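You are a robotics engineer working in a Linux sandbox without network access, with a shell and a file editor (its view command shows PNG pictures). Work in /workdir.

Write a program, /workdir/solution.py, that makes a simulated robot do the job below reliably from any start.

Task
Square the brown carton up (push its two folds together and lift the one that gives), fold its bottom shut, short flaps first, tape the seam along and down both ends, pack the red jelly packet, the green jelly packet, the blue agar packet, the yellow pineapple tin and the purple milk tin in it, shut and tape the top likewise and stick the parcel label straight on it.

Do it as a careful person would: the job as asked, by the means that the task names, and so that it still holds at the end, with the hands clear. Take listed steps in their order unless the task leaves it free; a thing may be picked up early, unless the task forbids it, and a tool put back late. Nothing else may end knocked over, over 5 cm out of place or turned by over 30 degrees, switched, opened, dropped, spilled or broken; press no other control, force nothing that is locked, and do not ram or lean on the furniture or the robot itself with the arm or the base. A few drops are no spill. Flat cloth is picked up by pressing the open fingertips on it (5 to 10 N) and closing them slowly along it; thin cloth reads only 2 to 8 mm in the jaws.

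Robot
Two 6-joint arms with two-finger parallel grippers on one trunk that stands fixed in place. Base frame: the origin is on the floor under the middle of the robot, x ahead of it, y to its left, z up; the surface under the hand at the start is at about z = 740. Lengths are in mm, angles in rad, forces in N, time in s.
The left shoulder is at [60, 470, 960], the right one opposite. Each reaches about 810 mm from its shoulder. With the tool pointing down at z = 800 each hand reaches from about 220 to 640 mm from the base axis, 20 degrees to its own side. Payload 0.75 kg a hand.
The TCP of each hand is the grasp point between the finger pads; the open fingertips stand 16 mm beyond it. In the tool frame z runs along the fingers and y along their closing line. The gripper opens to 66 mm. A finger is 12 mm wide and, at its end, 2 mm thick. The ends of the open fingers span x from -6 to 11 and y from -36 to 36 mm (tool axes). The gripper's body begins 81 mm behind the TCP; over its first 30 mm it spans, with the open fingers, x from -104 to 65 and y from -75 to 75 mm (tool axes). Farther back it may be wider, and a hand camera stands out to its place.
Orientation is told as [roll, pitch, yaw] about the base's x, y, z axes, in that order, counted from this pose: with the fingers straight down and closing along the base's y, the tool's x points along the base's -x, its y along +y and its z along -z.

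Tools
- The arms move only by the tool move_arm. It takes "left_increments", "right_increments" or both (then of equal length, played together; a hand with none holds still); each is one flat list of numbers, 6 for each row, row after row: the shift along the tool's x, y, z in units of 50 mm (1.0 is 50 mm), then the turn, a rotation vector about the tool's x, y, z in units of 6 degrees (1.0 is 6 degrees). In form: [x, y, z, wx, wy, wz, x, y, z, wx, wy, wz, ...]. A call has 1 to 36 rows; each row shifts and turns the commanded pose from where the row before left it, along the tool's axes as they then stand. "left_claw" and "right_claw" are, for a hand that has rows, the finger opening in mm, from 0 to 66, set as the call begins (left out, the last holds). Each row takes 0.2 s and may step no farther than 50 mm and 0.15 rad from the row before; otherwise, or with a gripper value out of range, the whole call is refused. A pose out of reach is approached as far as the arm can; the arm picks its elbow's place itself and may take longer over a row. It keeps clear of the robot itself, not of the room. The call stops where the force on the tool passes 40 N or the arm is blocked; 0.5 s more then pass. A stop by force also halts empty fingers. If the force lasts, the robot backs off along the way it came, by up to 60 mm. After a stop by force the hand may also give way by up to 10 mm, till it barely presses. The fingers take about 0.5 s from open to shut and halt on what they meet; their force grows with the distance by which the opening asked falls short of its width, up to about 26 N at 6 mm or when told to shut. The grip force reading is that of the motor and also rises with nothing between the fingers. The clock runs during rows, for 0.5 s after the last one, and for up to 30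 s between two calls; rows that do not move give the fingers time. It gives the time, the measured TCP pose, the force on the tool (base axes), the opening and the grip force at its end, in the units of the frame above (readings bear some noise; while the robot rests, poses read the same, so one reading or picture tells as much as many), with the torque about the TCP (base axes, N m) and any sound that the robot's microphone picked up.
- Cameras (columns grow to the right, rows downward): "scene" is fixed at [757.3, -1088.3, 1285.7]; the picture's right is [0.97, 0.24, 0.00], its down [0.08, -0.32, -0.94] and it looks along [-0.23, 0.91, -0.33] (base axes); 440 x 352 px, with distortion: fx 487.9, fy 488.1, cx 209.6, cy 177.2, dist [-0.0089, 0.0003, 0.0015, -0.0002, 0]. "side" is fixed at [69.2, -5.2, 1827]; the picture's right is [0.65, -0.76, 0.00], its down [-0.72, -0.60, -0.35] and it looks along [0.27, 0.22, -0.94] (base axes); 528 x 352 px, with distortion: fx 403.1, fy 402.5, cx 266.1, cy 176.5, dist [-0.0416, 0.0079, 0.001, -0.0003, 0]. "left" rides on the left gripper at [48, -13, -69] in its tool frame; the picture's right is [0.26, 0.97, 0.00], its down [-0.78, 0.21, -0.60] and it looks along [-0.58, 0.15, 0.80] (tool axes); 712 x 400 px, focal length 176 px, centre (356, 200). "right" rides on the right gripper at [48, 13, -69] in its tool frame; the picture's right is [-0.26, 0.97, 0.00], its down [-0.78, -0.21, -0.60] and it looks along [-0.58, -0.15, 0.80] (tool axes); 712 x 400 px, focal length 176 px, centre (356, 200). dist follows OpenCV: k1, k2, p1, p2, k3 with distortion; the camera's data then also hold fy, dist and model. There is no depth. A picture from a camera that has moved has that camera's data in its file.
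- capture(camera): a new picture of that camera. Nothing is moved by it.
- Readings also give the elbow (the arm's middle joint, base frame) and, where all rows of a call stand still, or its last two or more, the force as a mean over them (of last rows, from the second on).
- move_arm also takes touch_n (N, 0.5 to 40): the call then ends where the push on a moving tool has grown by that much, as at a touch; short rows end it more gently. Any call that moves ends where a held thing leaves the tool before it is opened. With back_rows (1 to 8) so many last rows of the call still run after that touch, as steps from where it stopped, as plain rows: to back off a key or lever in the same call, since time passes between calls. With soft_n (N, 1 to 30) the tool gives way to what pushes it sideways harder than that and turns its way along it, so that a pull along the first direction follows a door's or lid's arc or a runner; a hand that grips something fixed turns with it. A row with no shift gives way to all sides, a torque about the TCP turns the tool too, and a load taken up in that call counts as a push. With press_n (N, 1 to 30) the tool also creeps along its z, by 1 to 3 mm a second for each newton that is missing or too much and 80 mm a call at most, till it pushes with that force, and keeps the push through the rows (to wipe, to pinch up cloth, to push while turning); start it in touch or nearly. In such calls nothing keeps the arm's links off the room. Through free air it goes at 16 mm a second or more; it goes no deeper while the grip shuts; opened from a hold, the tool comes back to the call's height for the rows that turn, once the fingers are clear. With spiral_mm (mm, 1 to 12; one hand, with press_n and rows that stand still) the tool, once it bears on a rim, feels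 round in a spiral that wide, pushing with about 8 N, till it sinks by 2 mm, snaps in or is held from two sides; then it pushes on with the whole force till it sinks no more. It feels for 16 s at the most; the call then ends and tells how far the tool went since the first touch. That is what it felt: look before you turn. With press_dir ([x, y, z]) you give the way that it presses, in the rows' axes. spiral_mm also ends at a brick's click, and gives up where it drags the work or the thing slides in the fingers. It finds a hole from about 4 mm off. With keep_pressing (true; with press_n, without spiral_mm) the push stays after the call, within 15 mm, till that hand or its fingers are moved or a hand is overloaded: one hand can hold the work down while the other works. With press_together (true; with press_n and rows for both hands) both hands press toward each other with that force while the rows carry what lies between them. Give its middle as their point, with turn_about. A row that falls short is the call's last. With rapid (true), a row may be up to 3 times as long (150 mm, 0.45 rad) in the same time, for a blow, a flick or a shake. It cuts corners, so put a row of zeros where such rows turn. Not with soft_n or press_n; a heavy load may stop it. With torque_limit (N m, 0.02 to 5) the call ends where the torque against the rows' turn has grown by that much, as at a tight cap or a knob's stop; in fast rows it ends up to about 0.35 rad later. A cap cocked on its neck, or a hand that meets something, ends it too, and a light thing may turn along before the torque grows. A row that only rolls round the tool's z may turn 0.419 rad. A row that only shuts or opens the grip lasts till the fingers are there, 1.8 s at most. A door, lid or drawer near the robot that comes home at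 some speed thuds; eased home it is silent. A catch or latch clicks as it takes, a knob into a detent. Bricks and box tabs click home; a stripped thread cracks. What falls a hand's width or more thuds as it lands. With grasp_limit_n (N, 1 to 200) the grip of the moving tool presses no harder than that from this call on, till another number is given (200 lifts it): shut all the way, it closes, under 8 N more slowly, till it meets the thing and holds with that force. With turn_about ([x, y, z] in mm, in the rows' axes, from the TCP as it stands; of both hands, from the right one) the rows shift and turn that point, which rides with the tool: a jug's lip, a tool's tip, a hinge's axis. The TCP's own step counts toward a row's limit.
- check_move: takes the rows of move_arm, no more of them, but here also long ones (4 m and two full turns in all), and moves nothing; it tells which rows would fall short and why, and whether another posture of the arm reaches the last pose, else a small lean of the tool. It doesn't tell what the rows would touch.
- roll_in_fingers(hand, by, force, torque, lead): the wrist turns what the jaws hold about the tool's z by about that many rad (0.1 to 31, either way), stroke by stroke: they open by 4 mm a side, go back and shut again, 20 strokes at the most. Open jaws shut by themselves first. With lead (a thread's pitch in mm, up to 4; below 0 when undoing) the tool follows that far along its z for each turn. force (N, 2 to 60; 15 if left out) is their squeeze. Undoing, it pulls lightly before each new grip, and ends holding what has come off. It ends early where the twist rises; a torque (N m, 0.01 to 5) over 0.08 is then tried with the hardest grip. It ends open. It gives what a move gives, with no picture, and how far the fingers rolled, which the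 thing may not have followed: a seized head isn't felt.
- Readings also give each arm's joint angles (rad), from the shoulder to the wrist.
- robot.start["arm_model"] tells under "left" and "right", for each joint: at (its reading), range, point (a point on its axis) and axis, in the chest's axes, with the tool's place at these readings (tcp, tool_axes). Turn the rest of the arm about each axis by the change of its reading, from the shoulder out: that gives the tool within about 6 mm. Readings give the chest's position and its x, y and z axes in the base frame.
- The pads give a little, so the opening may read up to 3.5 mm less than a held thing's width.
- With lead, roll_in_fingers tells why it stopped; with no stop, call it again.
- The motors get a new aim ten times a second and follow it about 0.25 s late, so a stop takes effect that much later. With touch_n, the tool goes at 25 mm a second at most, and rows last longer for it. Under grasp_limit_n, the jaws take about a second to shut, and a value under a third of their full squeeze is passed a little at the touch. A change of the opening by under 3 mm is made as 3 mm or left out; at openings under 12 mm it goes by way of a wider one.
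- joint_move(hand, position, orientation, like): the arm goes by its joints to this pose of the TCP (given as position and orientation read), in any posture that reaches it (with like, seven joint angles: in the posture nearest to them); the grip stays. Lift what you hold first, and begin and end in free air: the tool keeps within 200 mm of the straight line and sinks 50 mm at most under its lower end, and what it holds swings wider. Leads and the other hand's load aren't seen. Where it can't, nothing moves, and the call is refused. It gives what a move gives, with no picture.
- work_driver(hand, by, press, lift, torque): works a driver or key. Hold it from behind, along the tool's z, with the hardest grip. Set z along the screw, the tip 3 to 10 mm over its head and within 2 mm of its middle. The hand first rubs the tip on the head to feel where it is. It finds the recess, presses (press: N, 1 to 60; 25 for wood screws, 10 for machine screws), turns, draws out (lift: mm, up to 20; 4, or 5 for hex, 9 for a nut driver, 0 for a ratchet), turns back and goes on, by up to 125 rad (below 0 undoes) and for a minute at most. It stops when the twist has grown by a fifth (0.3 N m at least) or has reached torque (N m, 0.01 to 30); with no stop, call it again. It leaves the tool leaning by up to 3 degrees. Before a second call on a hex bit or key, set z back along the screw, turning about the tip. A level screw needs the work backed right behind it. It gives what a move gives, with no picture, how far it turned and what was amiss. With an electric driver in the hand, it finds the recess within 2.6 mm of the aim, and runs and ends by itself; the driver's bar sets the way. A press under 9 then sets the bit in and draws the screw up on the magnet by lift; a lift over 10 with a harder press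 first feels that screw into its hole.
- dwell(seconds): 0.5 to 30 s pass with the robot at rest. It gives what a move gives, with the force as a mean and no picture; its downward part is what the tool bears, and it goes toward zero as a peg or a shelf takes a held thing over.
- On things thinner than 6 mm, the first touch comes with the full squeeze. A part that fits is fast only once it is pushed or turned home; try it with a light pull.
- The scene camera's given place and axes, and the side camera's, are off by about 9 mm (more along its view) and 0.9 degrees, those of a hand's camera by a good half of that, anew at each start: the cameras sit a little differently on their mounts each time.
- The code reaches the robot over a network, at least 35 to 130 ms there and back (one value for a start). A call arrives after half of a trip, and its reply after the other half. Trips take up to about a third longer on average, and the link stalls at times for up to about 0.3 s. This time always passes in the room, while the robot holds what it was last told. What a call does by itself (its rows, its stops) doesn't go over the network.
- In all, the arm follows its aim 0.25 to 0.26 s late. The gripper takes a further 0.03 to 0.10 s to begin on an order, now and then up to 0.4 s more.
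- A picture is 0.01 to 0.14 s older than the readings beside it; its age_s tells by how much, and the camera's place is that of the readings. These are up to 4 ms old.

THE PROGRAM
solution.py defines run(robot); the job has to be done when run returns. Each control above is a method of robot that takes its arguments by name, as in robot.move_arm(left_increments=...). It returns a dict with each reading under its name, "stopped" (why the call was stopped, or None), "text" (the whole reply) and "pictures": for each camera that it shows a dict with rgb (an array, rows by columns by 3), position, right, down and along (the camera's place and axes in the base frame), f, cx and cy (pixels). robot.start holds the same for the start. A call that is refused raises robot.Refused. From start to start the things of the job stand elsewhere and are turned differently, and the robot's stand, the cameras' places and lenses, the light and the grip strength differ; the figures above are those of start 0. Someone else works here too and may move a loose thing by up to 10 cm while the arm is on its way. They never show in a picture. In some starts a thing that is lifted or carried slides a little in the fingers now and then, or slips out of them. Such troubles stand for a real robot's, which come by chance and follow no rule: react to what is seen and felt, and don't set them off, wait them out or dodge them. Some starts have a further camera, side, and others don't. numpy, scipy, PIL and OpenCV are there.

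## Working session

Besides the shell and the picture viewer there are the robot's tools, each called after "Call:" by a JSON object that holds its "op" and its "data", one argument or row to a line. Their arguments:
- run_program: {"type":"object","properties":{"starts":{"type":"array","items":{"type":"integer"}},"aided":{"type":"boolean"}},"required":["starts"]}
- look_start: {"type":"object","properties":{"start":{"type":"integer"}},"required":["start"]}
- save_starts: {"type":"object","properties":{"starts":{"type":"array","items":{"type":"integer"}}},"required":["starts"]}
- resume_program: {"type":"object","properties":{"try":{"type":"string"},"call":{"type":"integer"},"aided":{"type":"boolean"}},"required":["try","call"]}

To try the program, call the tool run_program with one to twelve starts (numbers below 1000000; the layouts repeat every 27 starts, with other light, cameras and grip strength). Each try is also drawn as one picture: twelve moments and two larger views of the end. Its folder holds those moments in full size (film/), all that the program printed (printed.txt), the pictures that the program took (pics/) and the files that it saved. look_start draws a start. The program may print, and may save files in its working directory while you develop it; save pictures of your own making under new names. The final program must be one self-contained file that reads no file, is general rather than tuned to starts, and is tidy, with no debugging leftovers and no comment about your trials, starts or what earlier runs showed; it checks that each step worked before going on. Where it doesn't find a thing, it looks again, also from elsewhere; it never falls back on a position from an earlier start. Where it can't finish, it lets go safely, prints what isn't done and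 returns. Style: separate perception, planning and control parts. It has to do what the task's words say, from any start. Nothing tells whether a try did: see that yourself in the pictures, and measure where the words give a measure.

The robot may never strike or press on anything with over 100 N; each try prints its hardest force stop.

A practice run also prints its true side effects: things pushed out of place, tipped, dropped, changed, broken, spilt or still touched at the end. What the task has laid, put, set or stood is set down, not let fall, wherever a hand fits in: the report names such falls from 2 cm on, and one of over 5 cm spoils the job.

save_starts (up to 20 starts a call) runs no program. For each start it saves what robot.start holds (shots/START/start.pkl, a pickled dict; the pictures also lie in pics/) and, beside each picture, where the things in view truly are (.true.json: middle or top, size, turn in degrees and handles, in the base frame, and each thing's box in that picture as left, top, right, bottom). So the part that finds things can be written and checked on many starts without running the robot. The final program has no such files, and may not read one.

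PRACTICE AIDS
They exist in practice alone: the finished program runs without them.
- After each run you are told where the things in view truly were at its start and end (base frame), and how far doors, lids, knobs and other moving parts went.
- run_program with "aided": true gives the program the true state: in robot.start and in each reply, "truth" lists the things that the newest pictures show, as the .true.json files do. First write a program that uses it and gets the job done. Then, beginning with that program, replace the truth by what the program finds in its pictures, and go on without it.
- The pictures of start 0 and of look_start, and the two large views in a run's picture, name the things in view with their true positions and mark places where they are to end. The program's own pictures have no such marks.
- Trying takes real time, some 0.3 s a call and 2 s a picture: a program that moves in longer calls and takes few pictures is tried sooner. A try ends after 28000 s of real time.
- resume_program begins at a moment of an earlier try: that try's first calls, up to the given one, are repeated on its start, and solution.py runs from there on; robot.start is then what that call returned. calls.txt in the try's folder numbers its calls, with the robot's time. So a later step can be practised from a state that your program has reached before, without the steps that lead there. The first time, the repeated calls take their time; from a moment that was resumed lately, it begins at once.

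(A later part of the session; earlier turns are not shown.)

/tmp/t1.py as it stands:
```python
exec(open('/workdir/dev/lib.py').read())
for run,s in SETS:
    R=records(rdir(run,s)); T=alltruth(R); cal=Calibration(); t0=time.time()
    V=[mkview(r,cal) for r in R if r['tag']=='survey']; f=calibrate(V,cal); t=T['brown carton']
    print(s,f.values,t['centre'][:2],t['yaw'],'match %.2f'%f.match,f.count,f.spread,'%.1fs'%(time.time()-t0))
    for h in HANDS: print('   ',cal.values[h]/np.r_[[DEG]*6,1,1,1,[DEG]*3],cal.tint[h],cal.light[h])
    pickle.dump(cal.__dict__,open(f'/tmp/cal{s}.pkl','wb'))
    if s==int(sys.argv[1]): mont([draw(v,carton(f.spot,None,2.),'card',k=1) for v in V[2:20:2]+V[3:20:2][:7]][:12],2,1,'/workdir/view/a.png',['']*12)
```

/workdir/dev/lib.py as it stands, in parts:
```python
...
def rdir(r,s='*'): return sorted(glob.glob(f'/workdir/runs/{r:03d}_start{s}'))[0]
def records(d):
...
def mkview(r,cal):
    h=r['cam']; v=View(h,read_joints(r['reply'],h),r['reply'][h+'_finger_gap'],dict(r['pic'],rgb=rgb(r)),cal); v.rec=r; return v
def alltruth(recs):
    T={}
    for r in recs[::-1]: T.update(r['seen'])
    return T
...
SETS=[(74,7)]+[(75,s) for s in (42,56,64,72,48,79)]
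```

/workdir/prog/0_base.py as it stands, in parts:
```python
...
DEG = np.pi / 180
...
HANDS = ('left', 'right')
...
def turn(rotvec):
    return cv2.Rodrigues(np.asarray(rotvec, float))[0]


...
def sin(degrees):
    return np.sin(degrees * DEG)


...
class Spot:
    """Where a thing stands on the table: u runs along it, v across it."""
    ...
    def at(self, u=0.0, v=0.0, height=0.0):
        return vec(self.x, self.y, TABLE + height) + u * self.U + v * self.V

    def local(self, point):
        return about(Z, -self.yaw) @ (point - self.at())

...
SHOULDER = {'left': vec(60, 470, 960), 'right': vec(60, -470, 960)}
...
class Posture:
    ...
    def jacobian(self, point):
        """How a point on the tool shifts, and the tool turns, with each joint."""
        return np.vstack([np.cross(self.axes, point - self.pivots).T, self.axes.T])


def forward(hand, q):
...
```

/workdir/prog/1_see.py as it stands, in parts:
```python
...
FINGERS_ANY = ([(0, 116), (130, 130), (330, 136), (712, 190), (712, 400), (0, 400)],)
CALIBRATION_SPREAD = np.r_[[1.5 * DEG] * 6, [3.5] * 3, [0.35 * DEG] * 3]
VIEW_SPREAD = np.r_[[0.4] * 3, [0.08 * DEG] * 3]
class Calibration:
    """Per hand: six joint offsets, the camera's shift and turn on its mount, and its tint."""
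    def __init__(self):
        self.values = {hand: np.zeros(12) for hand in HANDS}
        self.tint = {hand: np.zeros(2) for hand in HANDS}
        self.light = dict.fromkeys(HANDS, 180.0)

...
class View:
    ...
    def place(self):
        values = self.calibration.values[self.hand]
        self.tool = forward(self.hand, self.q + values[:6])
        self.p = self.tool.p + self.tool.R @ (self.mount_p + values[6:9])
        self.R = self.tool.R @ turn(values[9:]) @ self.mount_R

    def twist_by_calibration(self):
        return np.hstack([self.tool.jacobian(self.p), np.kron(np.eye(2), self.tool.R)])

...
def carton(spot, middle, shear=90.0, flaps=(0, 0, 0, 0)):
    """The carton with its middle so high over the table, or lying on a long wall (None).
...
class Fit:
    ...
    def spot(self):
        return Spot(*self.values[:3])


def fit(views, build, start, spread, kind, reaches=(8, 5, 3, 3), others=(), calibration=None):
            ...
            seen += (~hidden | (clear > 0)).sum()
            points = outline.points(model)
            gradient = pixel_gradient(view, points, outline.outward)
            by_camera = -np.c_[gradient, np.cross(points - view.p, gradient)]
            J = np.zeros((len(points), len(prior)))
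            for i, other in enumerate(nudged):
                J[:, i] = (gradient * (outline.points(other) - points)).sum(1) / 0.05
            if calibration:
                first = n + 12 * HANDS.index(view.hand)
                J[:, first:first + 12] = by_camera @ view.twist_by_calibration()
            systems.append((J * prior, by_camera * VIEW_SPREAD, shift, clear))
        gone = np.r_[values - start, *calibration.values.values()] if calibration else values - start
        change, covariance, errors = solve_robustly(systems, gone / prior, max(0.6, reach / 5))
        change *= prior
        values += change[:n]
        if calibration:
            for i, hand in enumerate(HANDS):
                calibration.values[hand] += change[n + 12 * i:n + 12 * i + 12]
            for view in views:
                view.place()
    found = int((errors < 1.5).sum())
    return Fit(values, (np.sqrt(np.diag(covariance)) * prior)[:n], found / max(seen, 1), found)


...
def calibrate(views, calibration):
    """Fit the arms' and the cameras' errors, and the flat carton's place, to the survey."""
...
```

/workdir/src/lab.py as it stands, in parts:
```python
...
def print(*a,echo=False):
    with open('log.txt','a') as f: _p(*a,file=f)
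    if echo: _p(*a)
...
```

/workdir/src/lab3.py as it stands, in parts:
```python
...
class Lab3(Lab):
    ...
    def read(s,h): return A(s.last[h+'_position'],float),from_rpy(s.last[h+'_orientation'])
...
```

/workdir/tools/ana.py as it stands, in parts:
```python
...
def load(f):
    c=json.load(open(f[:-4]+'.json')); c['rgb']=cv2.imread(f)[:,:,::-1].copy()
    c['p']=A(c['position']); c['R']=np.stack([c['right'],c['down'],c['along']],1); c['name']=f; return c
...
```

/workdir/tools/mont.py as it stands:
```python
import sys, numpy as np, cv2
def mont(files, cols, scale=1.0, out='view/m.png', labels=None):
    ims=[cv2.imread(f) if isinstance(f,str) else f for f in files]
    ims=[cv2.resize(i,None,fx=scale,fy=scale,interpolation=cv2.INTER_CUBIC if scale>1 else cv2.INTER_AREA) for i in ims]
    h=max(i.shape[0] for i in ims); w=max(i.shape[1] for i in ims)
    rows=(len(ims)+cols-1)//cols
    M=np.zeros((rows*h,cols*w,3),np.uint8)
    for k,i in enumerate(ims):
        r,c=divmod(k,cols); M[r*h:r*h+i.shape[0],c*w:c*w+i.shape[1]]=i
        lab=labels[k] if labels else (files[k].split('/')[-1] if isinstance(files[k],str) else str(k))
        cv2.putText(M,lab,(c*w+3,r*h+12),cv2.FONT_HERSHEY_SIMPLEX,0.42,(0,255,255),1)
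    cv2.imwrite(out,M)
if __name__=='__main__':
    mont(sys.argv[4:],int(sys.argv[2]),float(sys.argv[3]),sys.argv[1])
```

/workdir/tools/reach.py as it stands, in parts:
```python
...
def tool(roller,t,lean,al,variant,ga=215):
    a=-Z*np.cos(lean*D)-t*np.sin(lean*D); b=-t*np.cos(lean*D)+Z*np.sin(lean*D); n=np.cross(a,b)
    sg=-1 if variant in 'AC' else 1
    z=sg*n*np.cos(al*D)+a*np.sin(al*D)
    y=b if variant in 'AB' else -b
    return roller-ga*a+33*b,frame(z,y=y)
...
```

```bash
cd /workdir && python3 /tmp/t1.py 42 2>&1 | tail -30; python3 - <<'E'
exec(open('/workdir/dev/lib.py').read())
R=records(rdir(75,42)); T=alltruth(R)
for k,t in T.items(): print(k,{a:b for a,b in t.items() if a not in('name','box')})
E
```

```text
7 [442.02 -11.53 -95.74] [440.0, -13.0] -96.0 match 0.98 3510 [0.42 0.48 0.06] 2.8s
    [ 0.45  0.34 -0.26 -0.76  0.17 -0.3   1.57 -3.68 -0.91 -0.54 -0.52  0.01] [0.14 0.22] 187.87655639648438
    [ 0.41  0.1   0.18 -0.33 -1.52 -1.19 -4.11  1.54 -0.86 -0.16 -0.38 -0.08] [0.11 0.19] 189.6516876220703
42 [ 446.71  188.65 -123.78] [445.0, 183.0] -124.0 match 0.97 3195 [0.49 0.53 0.06] 2.4s
    [  1.04  -0.04   0.27  -1.3   -0.11  -0.07   1.61 -10.96   0.1   -0.2    0.16   0.08] [0.09 0.18] 160.86196899414062
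    [ 0.26  0.1  -0.21  1.36 -1.93 -0.97  4.64 -1.21 -6.46 -0.66  0.03 -0.03] [0.11 0.21] 158.5950164794922
56 [466.48 117.57 -72.51] [465.0, 117.0] -72.0 match 0.94 3382 [0.44 0.51 0.06] 2.4s
    [-0.58  0.53 -0.57  1.2   0.21 -1.93 -4.69 -0.31  3.59 -0.16 -0.13 -0.09] [0.12 0.26] 191.55401611328125
    [-0.67  0.11 -0.09  2.47 -0.06  1.66  1.26  1.67  2.11 -0.2   0.24  0.08] [0.12 0.24] 199.40386962890625
64 [520.66 -23.1  -86.73] [519.0, -29.0] -87.0 match 0.97 3432 [0.44 0.54 0.06] 2.4s
    [ 1.03  0.5  -0.42 -1.04  1.14  2.7   5.31 -2.57 -0.51  0.09 -0.21  0.15] [0.18 0.28] 190.03895568847656
    [-0.45  0.37 -0.62  3.54 -1.17 -1.03 -2.54 -1.38  6.94 -0.13 -0.1  -0.04] [0.15 0.29] 204.45127868652344
72 [ 498.22  185.31 -111.18] [497.0, 183.0] -111.0 match 0.94 3303 [0.45 0.51 0.06] 2.7s
    [-0.72  0.59 -0.69  2.43  0.65  2.2   2.53 -4.05  2.77 -0.07  0.15  0.15] [0.13 0.27] 232.3312530517578
    [-0.34  0.07 -0.11  1.96 -0.82  2.7  -7.23 -1.12 13.36 -0.36 -0.01  0.14] [0.12 0.23] 218.27798461914062
48 [ 440.65   30.67 -117.82] [444.0, 28.0] -118.0 match 0.94 3227 [0.43 0.5  0.06] 2.4s
    [ 0.82  0.25 -0.09 -1.2   2.04 -3.03 -2.02 -0.69 -1.61 -0.32 -0.46 -0.15] [0.14 0.25] 161.5151824951172
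    [ 0.31  0.21  0.09  0.04 -0.21  4.94 -1.22 -2.29 -6.59  0.01  0.37  0.29] [0.12 0.24] 151.7822723388672
79 [471.98 -36.84 -85.44] [473.0, -40.0] -86.0 match 0.95 3301 [0.43 0.49 0.06] 2.5s
    [ 0.37  0.6  -0.49  0.07  2.12  0.01 -2.07  1.57  3.19  0.01  0.32 -0.  ] [0.14 0.29] 161.86929321289062
    [ 0.2   0.37 -0.39  0.87 -0.09  2.13  2.7   2.82 -7.6   0.21 -0.45  0.1 ] [0.15 0.33] 158.7622528076172
brown carton {'centre': [445.0, 183.0, 742.0], 'size': [210.0, 91.0, 4.0], 'yaw': -124.0, 'tilt': 0, 'foot_top_z': [740.0, 743.0]}
red jelly packet {'centre': [324.0, 436.0, 755.0], 'size': [75.0, 50.0, 30.0], 'yaw': -102.0, 'tilt': 0, 'foot_top_z': [740.0, 770.0]}
brown carton inside {'top': [412.0, 205.0, 818.0], 'size': [198.0, 138.0], 'yaw': -124.0}
green jelly packet {'centre': [408.0, 388.0, 755.0], 'size': [75.0, 50.0, 30.0], 'yaw': -86.0, 'tilt': 0, 'foot_top_z': [740.0, 770.0]}
blue agar packet {'centre': [427.0, 555.0, 752.0], 'size': [70.0, 42.0, 24.0], 'yaw': -81.0, 'tilt': 0, 'foot_top_z': [740.0, 764.0]}
yellow pineapple tin {'centre': [338.0, 532.0, 758.0], 'size': [52.0, 52.0, 36.0], 'yaw': -67.0, 'tilt': 0, 'foot_top_z': [740.0, 776.0]}
purple milk tin {'centre': [359.0, -303.0, 757.0], 'size': [48.0, 48.0, 34.0], 'yaw': -93.0, 'tilt': 0, 'foot_top_z': [740.0, 774.0]}
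parcel label {'centre': [524.0, 481.0, 815.0], 'size': [76.0, 114.0, 0.0], 'yaw': -108.0, 'tilt': 0, 'foot_top_z': [814.0, 816.0]}
label feeder {'centre': [549.0, 473.0, 777.0], 'size': [120.0, 118.0, 75.0], 'yaw': -108.0, 'tilt': 0, 'foot_top_z': [740.0, 815.0]}
red tape gun {'centre': [460.0, -165.0, 769.0], 'size': [307.0, 125.0, 58.0], 'yaw': 10.0, 'tilt': 0, 'foot_top_z': [740.0, 798.0], 'handles': [[371.0, -198.0, 769.0]]}
brown carton left bottom flap {'centre': [396.0, 253.0, 748.0], 'handles': [[358.0, 250.0, 749.0]], 'moves': 'turns', 'axis': [-0.56, -0.83, 0.03], 'pivot': [427.0, 232.0, 748.0], 'now': 0.0, 'shut_open': [90.0, 0.0]}
brown carton left wall {'centre': [462.0, 208.0, 748.0], 'moves': 'turns', 'axis': [-0.83, 0.56, 0.0], 'pivot': [420.0, 146.0, 749.0], 'now': 2.0, 'shut_open': [90.0, 0.0]}
brown carton front bottom flap {'centre': [376.0, 230.0, 742.0], 'handles': [[370.0, 275.0, 742.0]], 'moves': 'turns', 'axis': [0.56, 0.83, 0.0], 'pivot': [407.0, 209.0, 742.0], 'now': 0.0, 'shut_open': [90.0, 0.0]}
brown carton left top flap {'centre': [528.0, 163.0, 748.0], 'handles': [[553.0, 146.0, 748.0]], 'moves': 'turns', 'axis': [0.56, 0.83, -0.03], 'pivot': [496.0, 185.0, 748.0], 'now': 0.0, 'shut_open': [90.0, 0.0]}
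brown carton right top flap {'centre': [410.0, -11.0, 744.0], 'handles': [[434.0, -27.0, 744.0]], 'moves': 'turns', 'axis': [-0.56, -0.83, 0.03], 'pivot': [378.0, 11.0, 744.0], 'now': -0.0, 'shut_open': [90.0, 0.0]}
carton leaflet {'centre': [763.0, 183.0, 873.0], 'size': [420.0, 193.0, 265.0], 'yaw': -90.0, 'tilt': 0, 'foot_top_z': [740.0, 1005.0]}
brown carton back top flap {'centre': [430.0, 12.0, 751.0], 'handles': [[454.0, -5.0, 751.0]], 'moves': 'turns', 'axis': [0.56, 0.83, 0.0], 'pivot': [398.0, 34.0, 751.0], 'now': 0.0, 'shut_open': [90.0, 0.0]}
brown carton right wall {'centre': [343.0, 34.0, 744.0], 'moves': 'turns', 'axis': [-0.83, 0.56, 0.0], 'pivot': [386.0, 96.0, 743.0], 'now': 2.0, 'shut_open': [90.0, 0.0]}
brown carton back wall {'centre': [361.0, 59.0, 751.0], 'moves': 'turns', 'axis': [-0.83, 0.56, 0.0], 'pivot': [301.0, -28.0, 749.0], 'now': 178.0, 'shut_open': [90.0, 0.0]}
brown carton front top flap {'centre': [514.0, 136.0, 742.0], 'handles': [[539.0, 119.0, 742.0]], 'moves': 'turns', 'axis': [-0.56, -0.83, 0.0], 'pivot': [483.0, 157.0, 742.0], 'now': 0.0, 'shut_open': [90.0, 0.0]}
brown carton back bottom flap {'centre': [291.0, 106.0, 751.0], 'handles': [[248.0, 95.0, 751.0]], 'moves': 'turns', 'axis': [-0.56, -0.83, 0.0], 'pivot': [323.0, 85.0, 751.0], 'now': 0.0, 'shut_open': [90.0, 0.0]}
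```

View /workdir/view/a.png

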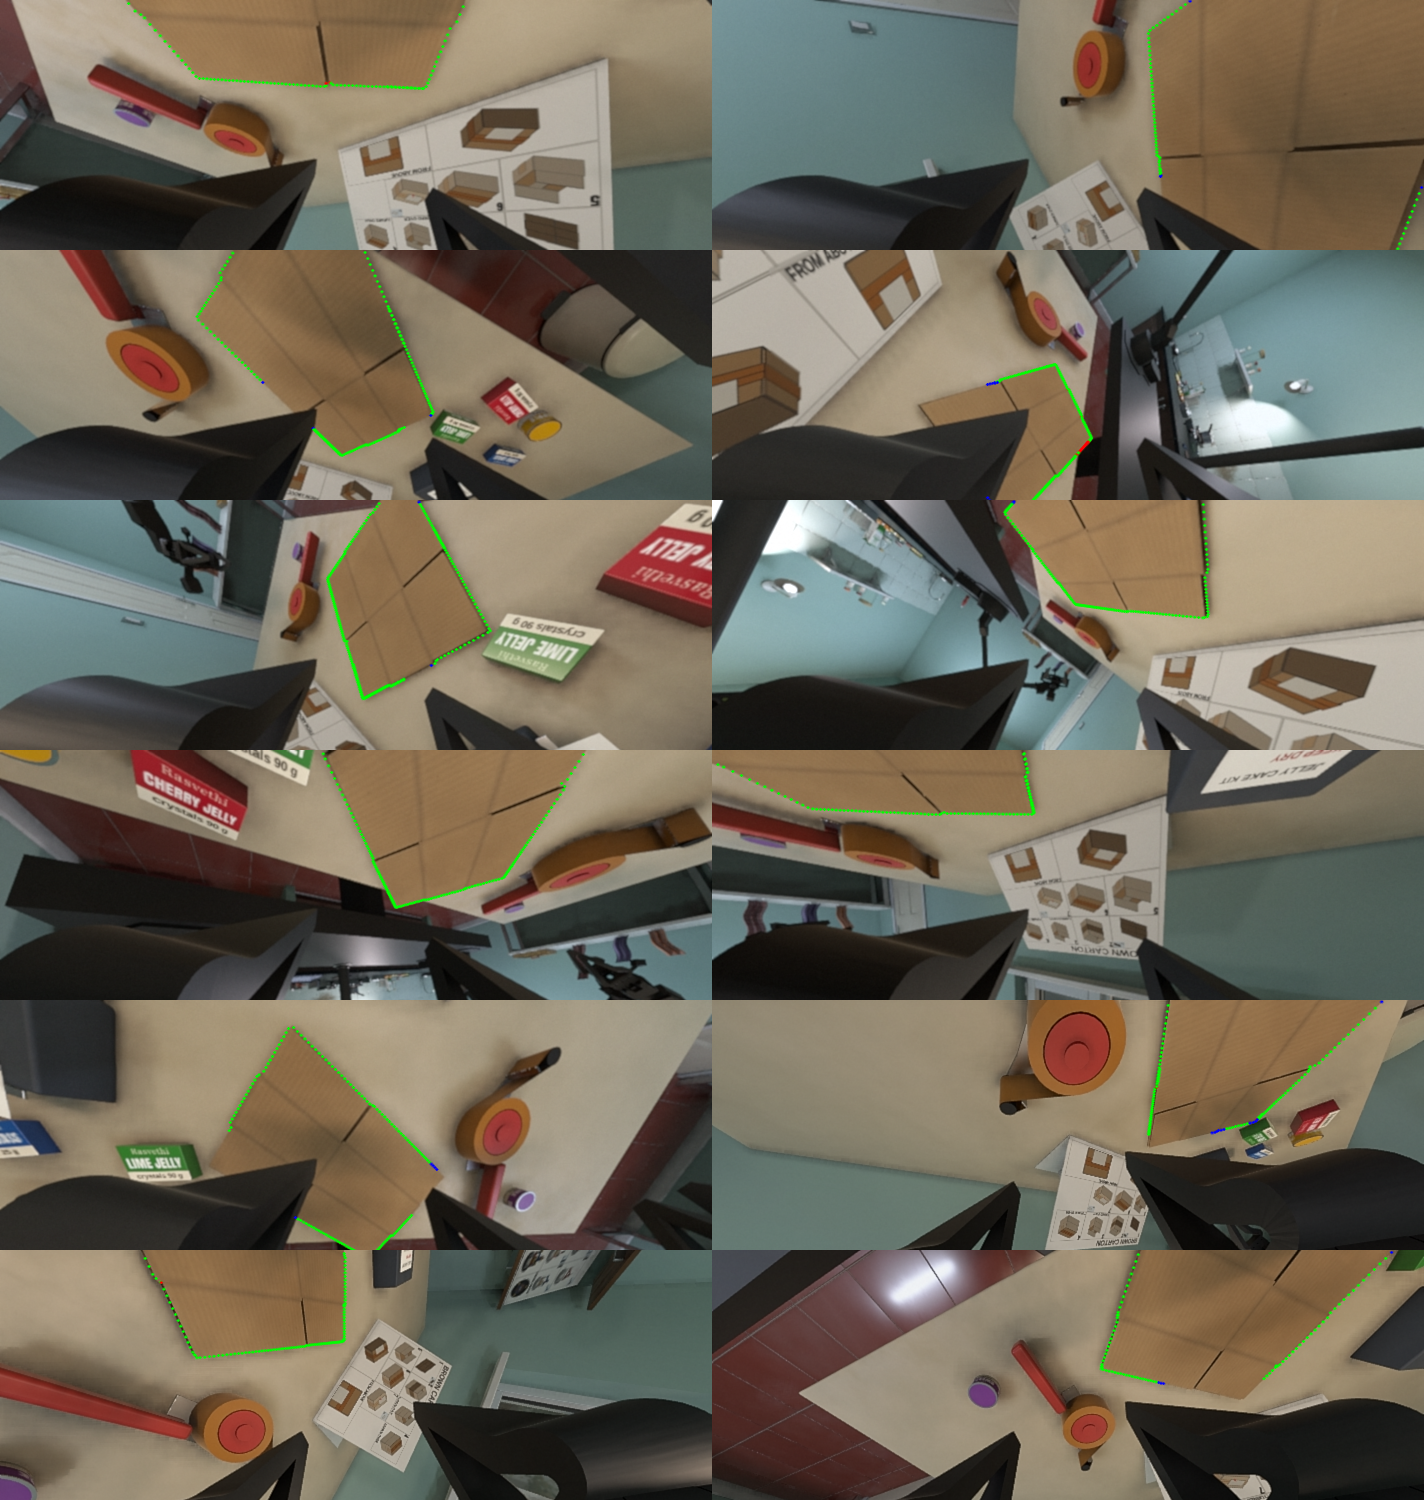

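```bash
cd /workdir && cat > /tmp/t2.py <<'E'
exec(open('/workdir/dev/lib.py').read())
def build(v):
    m=carton(Spot(*v[:3]),None,v[3])
    out=[]
    for i,(s,R,p) in enumerate(m):
        p=p+Z*v[4]
        if i%3: p=p+R[:,2]*v[5 if (i//3)%2==0 else 6]
        out.append((s,R,p))
    return out
for run,s in SETS:
    R=records(rdir(run,s)); T=alltruth(R); cal=Calibration(); cal.__dict__=pickle.load(open(f'/tmp/cal{s}.pkl','rb'))
    V=[mkview(r,cal) for r in R if r['tag']=='survey']; t=T['brown carton']
    f=fit(V,build,(*t['centre'][:2],t['yaw'],2,0,0,0),(30,30,10,1,3,3,3),'card',(8,5,3,3,3),calibration=cal)
    print(s,f.values-np.r_[t['centre'][:2],t['yaw'],0,0,0,0],'match %.2f'%f.match,f.spread)
    for h in HANDS: print('   ',cal.values[h]/np.r_[[DEG]*6,1,1,1,[DEG]*3])
E
python3 /tmp/t2.py
```

```text
7 [ 1.87  1.64  0.26  1.96  0.45  0.05 -0.06] match 0.98 [0.49 0.55 0.06 0.07 0.75 0.08 0.12]
    [ 0.45  0.28 -0.22 -0.75  0.19 -0.3   1.58 -3.69 -1.05 -0.54 -0.52  0.01]
    [ 0.42  0.03  0.22 -0.33 -1.51 -1.17 -4.09  1.57 -0.9  -0.16 -0.38 -0.08]
42 [ 1.55  5.72  0.26  1.88  0.96 -0.11 -0.17] match 0.98 [0.55 0.57 0.07 0.09 0.84 0.1  0.15]
    [  1.04  -0.16   0.35  -1.3   -0.11  -0.08   1.62 -10.9    0.18  -0.19   0.16   0.08]
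    [ 0.28 -0.02 -0.18  1.37 -1.91 -0.98  4.61 -1.17 -6.26 -0.65  0.02 -0.03]
56 [ 1.15  0.5  -0.48  2.11  1.39  0.14 -0.03] match 0.94 [0.51 0.56 0.06 0.08 0.75 0.09 0.13]
    [-0.59  0.33 -0.48  1.18  0.25 -1.96 -4.57 -0.26  3.21 -0.14 -0.14 -0.09]
    [-0.67 -0.09 -0.02  2.46 -0.01  1.63  1.06  1.54  1.82 -0.22  0.26  0.08]
64 [ 1.73  5.23  0.27  2.28  0.8   0.   -0.16] match 0.97 [0.51 0.6  0.06 0.08 0.71 0.09 0.13]
    [ 1.01  0.41 -0.42 -1.09  1.15  2.68  5.45 -2.63 -0.5   0.1  -0.23  0.15]
    [-0.5   0.19 -0.54  3.5  -1.12 -1.07 -2.75 -1.27  6.8  -0.11 -0.09 -0.05]
72 [ 0.55  1.57 -0.23  1.96  2.38  0.17 -0.21] match 0.94 [0.51 0.59 0.06 0.08 0.75 0.1  0.15]
    [-0.8   0.2  -0.5   2.41  0.68  2.16  2.53 -4.    2.62 -0.04  0.15  0.15]
    [-0.38 -0.2   0.04  1.99 -0.74  2.75 -7.43 -1.04 12.49 -0.36  0.01  0.14]
48 [-3.57  2.33  0.13  2.06  0.39  0.18 -0.26] match 0.94 [0.54 0.59 0.07 0.09 0.91 0.12 0.16]
    [ 0.79  0.18 -0.06 -1.21  2.05 -3.04 -1.92 -0.67 -1.74 -0.32 -0.47 -0.15]
    [ 0.28  0.12  0.16  0.04 -0.2   4.97 -1.1  -2.26 -6.73  0.02  0.35  0.29]
79 [-1.62  2.74  0.54  2.18  1.96 -0.04 -0.02] match 0.95 [0.49 0.57 0.06 0.07 0.68 0.09 0.13]
    [ 0.33  0.36 -0.39  0.02  2.17 -0.02 -2.22  1.52  3.03  0.02  0.32 -0.01]
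    [ 0.2  -0.04 -0.16  0.84 -0.04  2.16  2.44  2.74 -7.62  0.19 -0.43  0.1 ]
```

```bash
cd /workdir && cat > /tmp/t3.py <<'E'
import re
src=open('/workdir/dev/lib.py').read()
exec(src)
see=open('/workdir/prog/1_see.py').read()
N=int(sys.argv[1])
see=see.replace('np.zeros(12)','np.zeros(21)').replace('12 * HANDS','21 * HANDS').replace('first + 12','first + 21').replace('12 * i + 12','21 * i + 21').replace('12 * i','21 * i')
sp={0:[1e-3]*9,1:[3]*3+[1e-6]*6,2:[1e-3]*3+[1e-6]*3+[.5*DEG]*3,3:[3]*3+[.3*DEG]*3+[.5*DEG]*3}[N]
if N==0: sp=[1e-6]*9
see=see.replace('[0.35 * DEG] * 3]','[0.35 * DEG] * 3, sp]').replace('turn(values[9:])','turn(values[9:12])')
see=see.replace("""        self.tool = forward(self.hand, self.q + values[:6])
""","""        q=self.q; self.flex=np.zeros((6,3)); P=forward(self.hand,q); al=P.axes@np.cross(Z,P.R[:,2])
        self.flex[1,0]=(17.3*np.sin(q[1]+.196)+8.9*np.sin(q[1]+q[2])+3.4*al[1])/20; self.flex[2,1]=(6.9*np.sin(q[1]+q[2])+4.9*al[2])/10; self.flex[4,2]=al[4]; self.flex[3,2]=al[3]
        self.tool = forward(self.hand, self.q + values[:6]+self.flex@values[18:21])
        B=turn(values[15:18]); S=SHOULDER[self.hand]; self.tool.p=S+values[12:15]+B@(self.tool.p-S); self.tool.R=B@self.tool.R
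""")
see=see.replace("np.kron(np.eye(2), self.tool.R)])","np.kron(np.eye(2), self.tool.R), np.vstack([np.eye(3),np.zeros((3,3))]), np.vstack([np.cross(np.eye(3),self.p-SHOULDER[self.hand]).T,np.eye(3)]), self.tool.jacobian(self.p)@self.flex])")
see=see.replace("    found = int((errors","    global RES; RES=np.sqrt(np.mean(np.concatenate([s[2][(s[3]>.9)&(abs(s[2])<2)] for s in systems])**2))\n    found = int((errors")
exec(see)
for run,s in SETS:
    R=records(rdir(run,s)); T=alltruth(R); cal=Calibration()
    V=[mkview(r,cal) for r in R if r['tag']=='survey']; t=T['brown carton']
    f=calibrate(V,cal); e=Spot(*t['centre'][:2],t['yaw']).local(f.spot.at())
    print(s,e[:2],'res %.3f'%RES,' | '.join(str((cal.values[h]/np.r_[[DEG]*6,1,1,1,[DEG]*3,1,1,1,[DEG]*6])[12:].round(1)) for h in HANDS) if N else '')
E
for n in 0 1 2 3; do python3 /tmp/t3.py $n > /tmp/o$n & done; wait; tail -n 8 /tmp/o[0-3]; nproc
```

```text
==> /tmp/o0 <==
7 [-1.68  1.86] res 0.335 
42 [-5.64 -1.74] res 0.406 
56 [-0.08  1.58] res 0.434 
64 [-5.81  1.97] res 0.457 
72 [-2.59  0.31] res 0.453 
48 [-0.79 -4.21] res 0.428 
79 [-3.23 -0.79] res 0.375 

==> /tmp/o1 <==
7 [-1.13  1.91] res 0.321 [ 0.1 -0.6  0.1 -0.   0.   0.  -0.  -0.  -0. ] | [-0.2  0.6 -1.2  0.  -0.   0.   0.  -0.  -0. ]
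42 [-5.92 -1.71] res 0.384 [ 0.3 -0.2 -1.9 -0.  -0.   0.   0.  -0.  -0. ] | [-0.4  0.1  1.8  0.   0.   0.   0.  -0.  -0. ]
56 [-0.41  1.3 ] res 0.433 [-0.2 -0.5 -1.9  0.   0.  -0.  -0.  -0.   0. ] | [ 0.2  0.3 -1.   0.   0.  -0.   0.  -0.  -0. ]
64 [-5.16  1.81] res 0.473 [ 0.2 -0.2  0.4 -0.  -0.   0.  -0.   0.  -0. ] | [-0.2  0.  -1.7  0.   0.  -0.   0.  -0.  -0. ]
72 [-2.41  0.39] res 0.395 [-0.1 -2.2 -3.9  0.   0.  -0.   0.  -0.   0. ] | [ 0.2  1.9 -1.4  0.  -0.  -0.   0.  -0.  -0. ]
48 [ 0.04 -3.98] res 0.410 [ 0.2 -0.4  1.3  0.  -0.   0.  -0.   0.  -0. ] | [-0.2  0.5 -2.4  0.  -0.   0.   0.   0.  -0. ]
79 [-2.71 -1.34] res 0.368 [ 0.3 -0.2 -0.8  0.   0.   0.   0.  -0.   0. ] | [-0.2 -0.1 -2.6  0.  -0.   0.   0.  -0.  -0. ]

==> /tmp/o2 <==
7 [-1.33  2.42] res 0.319 [ 0.  -0.  -0.  -0.   0.   0.  -0.2  0.1 -0.1] | [-0.   0.  -0.   0.  -0.   0.   0.1  0.1 -0. ]
42 [-5.67 -1.78] res 0.400 [ 0.  -0.  -0.   0.   0.   0.   0.2  0.1 -0. ] | [-0.   0.   0.   0.   0.   0.   0.1 -0.1 -0.1]
56 [0.22 1.  ] res 0.429 [-0.  -0.  -0.  -0.   0.  -0.  -0.3 -0.1  0.1] | [ 0.   0.  -0.   0.   0.  -0.   0.1 -0.2  0.1]
64 [-4.75  2.43] res 0.409 [ 0.   0.  -0.   0.  -0.   0.  -0.2  0.2 -0.2] | [-0.  -0.  -0.   0.   0.  -0.   0.1 -0.2 -0.1]
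72 [-3.38 -0.2 ] res 0.413 [-0.  -0.  -0.   0.   0.  -0.   0.1  0.1  0.2] | [ 0.   0.  -0.   0.  -0.  -0.   0.2  0.2 -0.2]
48 [-1.28 -3.41] res 0.400 [ 0.  -0.   0.   0.  -0.   0.   0.   0.2 -0.2] | [-0.   0.  -0.  -0.  -0.   0.   0.2  0.5 -0.2]
79 [-3.7  -0.72] res 0.373 [ 0.   0.  -0.  -0.   0.   0.  -0.  -0.1  0.1] | [-0.  -0.  -0.   0.   0.   0.   0.1  0.2 -0.1]

==> /tmp/o3 <==
7 [-0.79  2.27] res 0.293 [ 0.1 -0.7 -0.4 -0.1 -0.   0.  -0.2  0.  -0.1] | [-0.2  0.8 -1.6  0.1 -0.2  0.   0.2 -0.1  0. ]
42 [-5.4  -1.56] res 0.367 [ 0.3 -0.6 -3.2 -0.  -0.   0.   0.2 -0.  -0.1] | [-0.3  0.6  0.1  0.3  0.   0.   0.1  0.1  0.1]
56 [-0.2  0.4] res 0.368 [-0.2 -1.2 -2.1  0.1  0.2 -0.  -0.2 -0.2  0. ] | [ 0.2  1.  -2.   0.2  0.3 -0.   0.  -0.   0.1]
64 [-3.29  2.31] res 0.334 [ 0.1  0.4 -0.4 -0.  -0.5  0.  -0.3  0.  -0.1] | [-0.1 -0.6 -3.6  0.4  0.1 -0.   0.2 -0.1 -0. ]
72 [-2.58 -0.47] res 0.376 [-0.1 -2.3 -3.   0.1  0.1 -0.   0.1 -0.1  0.1] | [ 0.1  2.1 -1.8  0.2 -0.1 -0.   0.2  0.  -0. ]
48 [-0.82 -2.71] res 0.354 [ 0.2  0.1  1.  -0.  -0.4  0.  -0.1  0.1 -0.1] | [-0.2  0.  -1.2  0.1 -0.4  0.   0.2  0.2 -0. ]
79 [-3.19 -1.34] res 0.339 [ 0.3 -0.3 -0.7  0.1  0.1  0.  -0.  -0.1  0.1] | [-0.2  0.1 -3.2  0.2 -0.1  0.   0.2  0.2  0. ]
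2
```

```bash
cd /workdir && wc -l src/lab*.py exp/{e2,e4,e8,t4,f9,gun,g8,g18,h4,p2,p3,p4,p6,l2,l3}.py; cat tools/mk3.sh; cat exp/t4.py exp/f9.py
```

```text
  108 src/lab.py
   74 src/lab2.py
  104 src/lab3.py
   20 exp/e2.py
   16 exp/e4.py
   12 exp/e8.py
   25 exp/t4.py
   38 exp/f9.py
   21 exp/gun.py
   24 exp/g8.py
   23 exp/g18.py
   52 exp/h4.py
   18 exp/p2.py
   37 exp/p3.py
   31 exp/p4.py
   40 exp/p6.py
   32 exp/l2.py
   21 exp/l3.py
  696 total
#!/bin/bash
# builds solution.py from the lab parts and dry-runs it for reach
cd /workdir; cat src/lab.py src/kin.py src/lead.py src/lab3.py "$@" > solution.py
mkdir -p /tmp/dry; cd /tmp/dry; python3 - <<'P' | grep -v '^#\|^ *{' | cut -c1-300
import pickle
exec(open('/workdir/solution.py').read())
DRY=True
run(Dry(pickle.load(open('/workdir/shots/7/start.pkl','rb')))); print('dry done')
P
Z=A([0,0,1.])
def box(yaw): U=A([np.cos(yaw*D),np.sin(yaw*D),0]); return U,np.cross(Z,U)
def path(P): return {h:[p[h] for p in P] for h in SH}
def run(robot):
    L=resume(robot,22,53)
    U,V=box(-95); C0=A([443,22,740.])+10*U+78*Z
    def hands(C,yaw,a,t0=60,back=0,half=105):
        U,V=box(yaw); R=aim(yaw+90,t0-a); G=C+rv(-a*D*U)@(-102*V)
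        return {h:(G-s*half*U-back*R[:,2],R) for h,s in (('left',1),('right',-1))}
    L.move(**path([hands(C0+Z*130-V*50,-95,0,30),hands(C0,-95,0,55,45),hands(C0,-95,0,60,25)]),left_claw=40,right_claw=40)
    L.move(**hands(C0,-95,0),step=10)
    L.move(**hands(C0,-95,0),left_claw=0,right_claw=0,hold=5,grasp_limit_n=12); L.look('scene')
    C1=A([392,-5,740+121.])
    def at(a):
        k=a/90; c=C0*(1-k)+C1*k; c[2]=740+121*np.sin(a*D)+77*np.cos(a*D)+15
        return hands(c,-95+10*k,a)
    L.move(**path([at(a) for a in range(0,91,10)]),step=15); L.look('scene')
    L.move(**hands(C1-Z*2,-85,90),step=5); L.look('scene')
    L.move(**hands(C1,-85,90),left_claw=20,right_claw=20,hold=4); L.look('scene')
    L.move(**path([hands(C1,-85,90,t) for t in (80,100,110)])); L.look('scene')
    L.move(**hands(C1,-85,90,110),left_claw=0,right_claw=0,hold=5); L.look('scene')
    C2=A([410,0,861.])
    L.move(**path([hands(C1+Z*8,-85,90,110),hands(C2+Z*8,-60,90,110),hands(C2-Z*2,-60,90,110)]),step=10); L.look('scene')
    L.move(**hands(C2,-60,90,110),left_claw=30,right_claw=30,hold=4); L.look('scene')
    L.move(**hands(C2+Z*45,-60,90,110)); L.look('scene','left','right')
DRY=False
def job(robot):
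    L=resume(robot,24,66)
    def hands(C,yaw,a,t0=60,back=0,half=107):
        U,V=box(yaw); R=aim(yaw+90,t0-a); G=C+rv(-a*D*U)@(-102*V)
        return {h:(G-s*half*U-back*R[:,2],R) for h,s in (('left',1),('right',-1))}
    C1=A([396,0,861.]); C2=A([402,-10,861.]); yaw=-50
    L.move(**path([hands(C1+Z*8,-85,90,110),hands(C2+Z*8,-68,90,118),hands(C2+Z*8,yaw,90,118),hands(C2-Z*2,yaw,90,118)]),step=10)
    L.move(**hands(C2,yaw,90,118),left_claw=30,right_claw=30,hold=4)
    L.move(**hands(C2+Z*40,yaw,90,118))
    def where():
        L.look('scene')
        if DRY: return A([415,0,0.]),-50,*box(-50)
        t=L.truth['brown carton']; U,V=box(t['yaw']); C=A([*t['centre'][:2],0])+76.5*V; print(C,t['yaw']); return C,t['yaw'],U,V
    C,yaw,U,V=where()
    def ft(u,z,v=22,tilt=18):
        R=aim(yaw+90,tilt)
        return {h:(C-s*u*U+v*V+z*Z-R@A([0,0,16]),R) for h,s in (('left',1),('right',-1))}
    L.move(**path([ft(156,995,10,25),ft(156,950)]),left_claw=66,right_claw=66)
    L.move(**path([ft(135,945),ft(108,935),ft(100,915),ft(101,878)]),step=10)
    L.move(**ft(103,878),left_claw=0,right_claw=0,grasp_limit_n=12,hold=10)
    L.move(**ft(103,878),left_claw=50,right_claw=50,hold=3)
    L.move(**path([ft(99,930),ft(120,1000,10,25)]),step=15)
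    C,yaw,U,V=where()
    def tip(u,v,z,az,tilt,F=(0,0)): R=aim(az,tilt); return (C+u*U+v*V+z*Z-R@A([0,0,16]),R,F[0]*V+F[1]*Z)
    lt=lambda u,v,z,F=(0,0):tip(u,v,z,-90,45,F)
    rt=lambda u,v,z,F=(0,0):tip(u,v,z,90,45,F)
    L.move(left=[lt(-80,50,1020),lt(-20,100,1005),lt(0,100,964)],right=[rt(80,-50,1020),rt(20,-100,1005),rt(0,-100,964)],left_claw=4,right_claw=4); L.look('scene')
    for ph in (0,12,30,50,70,90):
        r=58; t=7; v=76.5-r*np.sin(ph*D)+t*np.cos(ph*D); z=906+r*np.cos(ph*D)+t*np.sin(ph*D)
        f=np.interp(ph,[0,12,88],[1,3.5,6]); c,s=f*np.cos(ph*D),-f*np.sin(ph*D)
        L.move(left=lt(0,v,z,(-c,s)),right=rt(0,-v,z,(c,s)),step=6,tag=str(ph))
        if ph in(12,50,90): L.look('scene')
    L.wait(5)
    L.move(left=[lt(0,30,950),lt(-20,30,1000)],right=[rt(0,-30,950),rt(60,-120,1020)],step=10)
    C,yaw,U,V=where()
    L.move(left=[lt(40,0,985)],left_claw=62)
    L.move(left=[lt(40,0,950,(0,-3)),lt(40,0,912,(0,-15))],step=6); L.look('scene','left')
```

```bash
cd /workdir && cat src/lab3.py | sed -n 1,104p | cut -c1-260 | grep -n "def \|class " ; cat exp/gun.py exp/g8.py exp/g18.py exp/h4.py
```

```text
2:class Fault(Exception): pass
3:def box(yaw): U=A([np.cos(yaw*D),np.sin(yaw*D),0]); return U,np.cross(Z,U)
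4:def path(P): return {h:[p[h] for p in P] for h in P[0]}
6:class Lab3(Lab):
7:    def __init__(s,robot,off=None):
12:    def read(s,h): return A(s.last[h+'_position'],float),from_rpy(s.last[h+'_orientation'])
13:    def joints(s,h): return canon(h,s.last[h+'_joint angles'])+s.off[h]
14:    def pose(s,h): return fk(h,s.joints(h))[:2]
15:    def sync(s,h): s.cmd[h]=s.read(h); s.des[h]=s.pose(h); s.q[h]=s.joints(h); s.fs[h]=np.zeros(6); s.F[h]=np.zeros(3)
16:    def log(s):
18:    def show(s,tag,hs):
23:    def aimat(s,h,q,f,F=None):
28:    def jm(s,h,p,R,flip=False,tag='jm'):
35:    def move(s,left=None,right=None,step=25,turn=0.1,tag='',hold=0,may_stop=False,**kw):
80:    def swing(s,h,p,R,flip=False,**kw):
86:    def claw(s,h,g,n=4,**kw): return s.move(**{h:(*s.des[h],s.F[h]),h+'_claw':g},hold=n-1,tag='claw',**kw)
87:    def by(s,h,d,**kw): return s.move(**{h:(s.des[h][0]+d,s.des[h][1])},**kw)
88:    def wait(s,t): s.last=s.r.dwell(seconds=t); s.n+=1; s.log()
89:def resume(robot,run,n,off=None):
98:class Dry:
100:    def __init__(s,last): s.start=last; s.l=dict(last,text='',stopped=None,pictures={c:None for c in('left','right','scene','side')})
101:    def __getattr__(s,n): return lambda **k: s.l
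102:def run(robot):
def gunpose(L,cam='scene'):
    """roller middle and gun axes in the right tool's frame"""
    L.look(cam)
    if DRY: return A([169,-34,122.]),53.
    g=L.truth['red tape gun']; p,R=L.pose('right'); c=R.T@(A(g['centre'])-p); h=R.T@(A(g['handles'][0])-p)
    a=unit((c-h)*[1,0,1]); ro=c+141*a+A([0,-50,0]); beta=np.arctan2(a[0],a[2])/D
    print('   gun: c',c,'h',h,'beta %.1f'%beta,'roller',ro,[(n,t) for n,t in L.seen.items() if 'tape' in n and 'gun' not in n])
    return ro,beta
def stroke(L,C,yaw,pitch=53,RO=A([169,-34,122.])):
    U,V=box(yaw); L.point['right']=RO; L.com['right']=A([56,10,37.]); L.load['right']=4
    def at(u,z,lean,fu=0,fz=0,v=0):
        R=rv(lean*D*V)@aim(yaw+90,pitch); return (C+u*U+v*V+z*Z-R@RO,R,fu*U+fz*Z)
    def lk(*cams):
        L.seen={}; seen={}
        for c in cams: L.cap(c); seen.update(L.seen)
        if DRY: return
        g=L.truth['red tape gun']; p,R=L.pose('right'); c=A(g['centre']); h=A(g['handles'][0]); d=c-h
        n=unit(np.cross(unit(d),R[:,1])); a=unit(rv(-np.arctan2(16.5,93)*n)@d); b=np.cross(n,a); ro=c+141*a-50*b
        t=L.truth['brown carton']; U2,V2=box(t['yaw']); C2=A([*t['centre'][:2],0])+76.5*V2; B=A([U2,V2,Z]); x=B@(ro-C2); am=R@A([np.sin(pitch*D),0,np.cos(pitch*D)])
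        print('   roller',x,'lean %.1f (hand %.1f) side %.1f'%(np.arctan2(-a@U,-a[2])/D,np.arctan2(-am@U,-am[2])/D,np.arcsin(a@V)/D),'box',C2[:2],t['yaw'],t['tilt'],[seen[n]['now'] for n in seen if 'k bottom' in n or 'front bottom' in n],[t for n,t in seen.items() if 'tape' in n and 'gun' not in n],'T',A(L.last['right_wrist_torque'])@V)
    return at,lk
DRY=False
def job(robot):
    L=resume(robot,33,94)
    C=A([422,8,0.]); yaw=-52; U,V=box(yaw)
    def tip(u,v,z,az,tilt,F=(0,0)): R=aim(az,tilt); return (C+u*U+v*V+z*Z-R@A([0,0,16]),R,F[0]*V+F[1]*Z)
    L.move(left=[tip(40,0,918,-90,45,(0,-4)),tip(30,0,918,-108,50,(0,-4)),tip(30,0,914,-108,50,(0,-16))],step=4,turn=.05,left_claw=66)
    G=A([460,-365,740.]); a,b=box(10); G=G-17*b
    R=aim(10,0); p=G-90*a+33*Z
    L.move(right=[((380,-330,1000),aim(30,10)),(p+120*Z,R),(p+40*Z,R)],right_claw=50); L.move(right=(p,R),step=10)
    L.claw('right',0,n=8,grasp_limit_n=200)
    L.load['right']=2
    def piv(x,z,pitch,d=13): R=aim(10,pitch); return (G+x*a+z*Z-R@A([0,0,d]),R)
    L.move(right=[piv(153-243*np.cos(t*D)-t*.6,243*np.sin(t*D)+20*np.cos(t*D),0) for t in (15,30,45,60,75)],step=15)
    L.load['right']=4
    L.move(right=[piv(0,275,0),piv(-60,275,-36)]); gunpose(L)
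    L.load['right']=2
    L.move(right=[piv(-153+243*np.cos(t*D)-25*np.sin(t*D),243*np.sin(t*D)+33*np.cos(t*D),-36*(t/70)**2) for t in (68,55,40,25,12,0)],step=15); gunpose(L)
    L.load['right']=0
    L.claw('right',50,n=4); gunpose(L)
    L.move(right=piv(58,21,0,0),step=10); L.claw('right',0,n=8); gunpose(L)
    L.load['right']=2
    L.move(right=[piv(-153+211*np.cos(t*D)-13*np.sin(t*D),211*np.sin(t*D)+17*np.cos(t*D),max(0,t-45),3) for t in (15,30,45,60,75,90)],step=15)
    L.load['right']=4
    L.move(right=[piv(-100,260,45,3)]); gunpose(L); L.look('right')
DRY=False
def job(robot):
    L=resume(robot,44,114)
    C=A([422,8,0.]); yaw=-52; U,V=box(yaw)
    at,lk=stroke(L,C,yaw)
    def tip(u,v,z,az,tilt,F=(0,0)): R=aim(az,tilt); return (C+u*U+v*V+z*Z-R@A([0,0,16]),R,F[0]*V+F[1]*Z)
    L.move(left=[tip(30,0,914,-114,55,(0,-18))],turn=.04)
    L.move(right=at(-123,852,0,v=-4),step=5)
    L.move(right=at(-121,852,-3,fu=11,v=-7),step=5,hold=3); lk('scene')
    L.move(right=[at(-121,903,0,fu=11,v=-7)],step=6); lk('scene')
    L.move(right=[at(-122,905,5,fu=2),at(-122,932,8,fu=2),at(-85,932,8,fu=3)],step=6); lk('scene')
    L.move(right=[at(-85,921,8,fz=-14,fu=2)],step=4,hold=2); lk('scene')
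    L.move(left=[tip(30,0,918,-114,55),tip(30,15,960,-114,55),tip(-10,110,1000,-100,55)],step=10); lk('scene','left')
    L.move(right=at(0,921,15,fz=-13,fu=2.5),step=7); lk('scene')
    L.move(right=at(96,921,45,fz=-9,fu=2.5),step=7); lk('scene','left')
    L.move(left=[tip(-35,0,970,-75,45),tip(-35,0,925,-75,45)],step=15)
    L.move(left=[tip(-35,0,914,-75,45,(0,-4)),tip(-35,0,912,-75,45,(0,-20))],step=4); lk('scene')
    L.move(right=[at(100,922,58,fu=3),at(138,922,62,fu=3),at(138,898,66,fu=1,fz=-2)],step=5); lk('scene')
    L.move(right=[at(121,896,68,fu=-8,fz=-1)],step=5); lk('scene')
    L.move(right=at(121,851,68,fu=-8,fz=-2),step=5); lk('scene')
    L.move(right=at(121,853,34,fu=-5),step=5,turn=.05); lk('scene')
    L.move(right=[at(160,853,40),at(200,950,30,v=-100)],step=15); lk('scene')
    L.move(left=[tip(-35,0,918,-75,45),tip(-35,0,980,-75,45),tip(-150,0,990,-60,40)],left_claw=66); lk('left','scene')
DRY=False
def job(robot):
    L=resume(robot,58,155)
    def hands(cx,cy,z,yaw,roll,sw,out=0,f=0,g=66,spin=180):
        o={}; U,V=box(yaw); d=unit(108.75*U-78.5*V); B=rv(roll*D*d)
        for h,s in (('left',1),('right',-1)):
            b=s*unit(U-V); R=B@frame(b,x=-Z)@Ry(sw*D)@Rz(-s*spin*D)
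            o[h]=(A([cx,cy,z])+B@(-s*(108.75*U-78.5*V)+(g/2-out)*b-22*Z)-R@A([0,0,16]),R,s*f*d)
        return o
    def where(yaw0):
        L.look('scene')
        if DRY: return A([405,0,0.]),yaw0,*box(yaw0)
        t=L.truth['brown carton']; w=[L.truth[f'brown carton {n} wall']['centre'] for n in('left','right')]
        C=A([*np.mean(w,0)[:2],0]); d=A(w[1])-w[0]; yaw=np.arctan2(d[1],d[0])/D; yaw=yaw0+(yaw-yaw0+90)%180-90; print(C,yaw); return C,yaw,*box(yaw)
    F=12; x,y,yaw=420.5,7,-52
    L.move(**path([hands(x,y,960,yaw,0,35,70,spin=k) for k in (0,60,120,180)]),turn=.14)
    L.move(**path([hands(x,y,861,yaw,0,35,45),hands(x,y,861,yaw,0,35,4)]),left_claw=66,right_claw=66,step=10)
    L.move(**hands(x,y,861,yaw,0,35,1,F),hold=2)
    L.move(**path([hands(415,5,935,-52,0,30,1,F)]+[hands(415,5,935,-52,r,30-r/3,1,F) for r in range(15,91,15)])); L.look('scene')
    L.move(**path([hands(415,5,935,-52,r,30-r/3,1,F) for r in range(105,181,15)])); L.look('scene')
    L.move(**path([hands(402,0,880,-48,180,-35,1,F),hands(402,0,805,-48,180,-35,1,F)]),step=15); L.look('scene')
    L.move(**hands(402,0,785,-48,180,-35,1,F),step=5)
    L.move(**path([hands(402,0,785,-48,180,-35,2,0),hands(402,0,800,-48,180,-35,50,0)]),step=7)
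    C,yaw,U,V=where(-120)
    def pin(C,yaw,z,tilt=25,u=107):
        U,V=box(yaw); R=aim(yaw+90,tilt)
        return {h:(C-s*u*U+z*Z,R) for h,s in (('left',1),('right',-1))}
    L.move(**hands(402,0,940,-48,180,-45,60,0))
    L.move(**pin(C,yaw,970))
    L.move(**pin(C,yaw,885),left_claw=40,right_claw=40,step=15)
    L.move(**pin(C,yaw,885),left_claw=0,right_claw=0,hold=6,grasp_limit_n=12)
    C2=A([405,3,0.])
    L.move(**path([pin(C,yaw,895)]+[pin(C+(C2-C)*k,yaw+(-46-yaw)*k,895) for k in (.25,.5,.75,1)]+[pin(C2,-46,883)]),step=12)
    L.move(**pin(C2,-46,885),left_claw=30,right_claw=30,hold=4)
    L.move(**pin(C2,-46,940)); C,yaw,U,V=where(-46)
    def ft(u,z,F=(0,0),tilt=22):
        R=aim(yaw+90,tilt)
        return {h:(C-s*u*U+z*Z-R@A([0,0,16]),R,-s*F[0]*U+F[1]*Z) for h,s in (('left',1),('right',-1))}
    L.move(**path([ft(85,925),ft(85,885)]),left_claw=4,right_claw=4)
    for ph in (0,30,60,90,110):
        r=55; t=6; c,s=np.cos(ph*D),np.sin(ph*D)
        L.move(**ft(107+r*s-t*c,828+r*c+t*s,(2*c,-2*s)),step=8)
    L.look('scene'); L.wait(3); L.move(**path([ft(150,890),ft(120,960)])); C,yaw,U,V=where(-46)
    def tip(u,v,z,az,tilt,F=(0,0)): R=aim(az,tilt); return (C+u*U+v*V+z*Z-R@A([0,0,16]),R,F[0]*V+F[1]*Z)
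    lt=lambda u,v,z,F=(0,0):tip(u,v,z,-60,35,F)
    rt=lambda u,v,z,F=(0,0):tip(u,v,z,70,35,F)
    L.move(left=[lt(-40,55,950),lt(0,55,887)],right=[rt(40,-50,950),rt(0,-50,887)]); L.look('scene')
    for ph in (0,30,60,90,110):
        r=55; t=6; c,s=np.cos(ph*D),np.sin(ph*D); v=76.5+r*s-t*c; z=831+r*c+t*s
        L.move(left=lt(0,v,z,(3*c,-3*s)),right=rt(0,-v,z,(-3*c,-3*s)),step=8)
    L.look('scene'); L.wait(3)
    L.move(left=[lt(0,125,890),lt(-60,140,980)],right=[rt(0,-125,890),rt(60,-160,980)]); where(-46); L.wait(10); L.look('scene','left')
```

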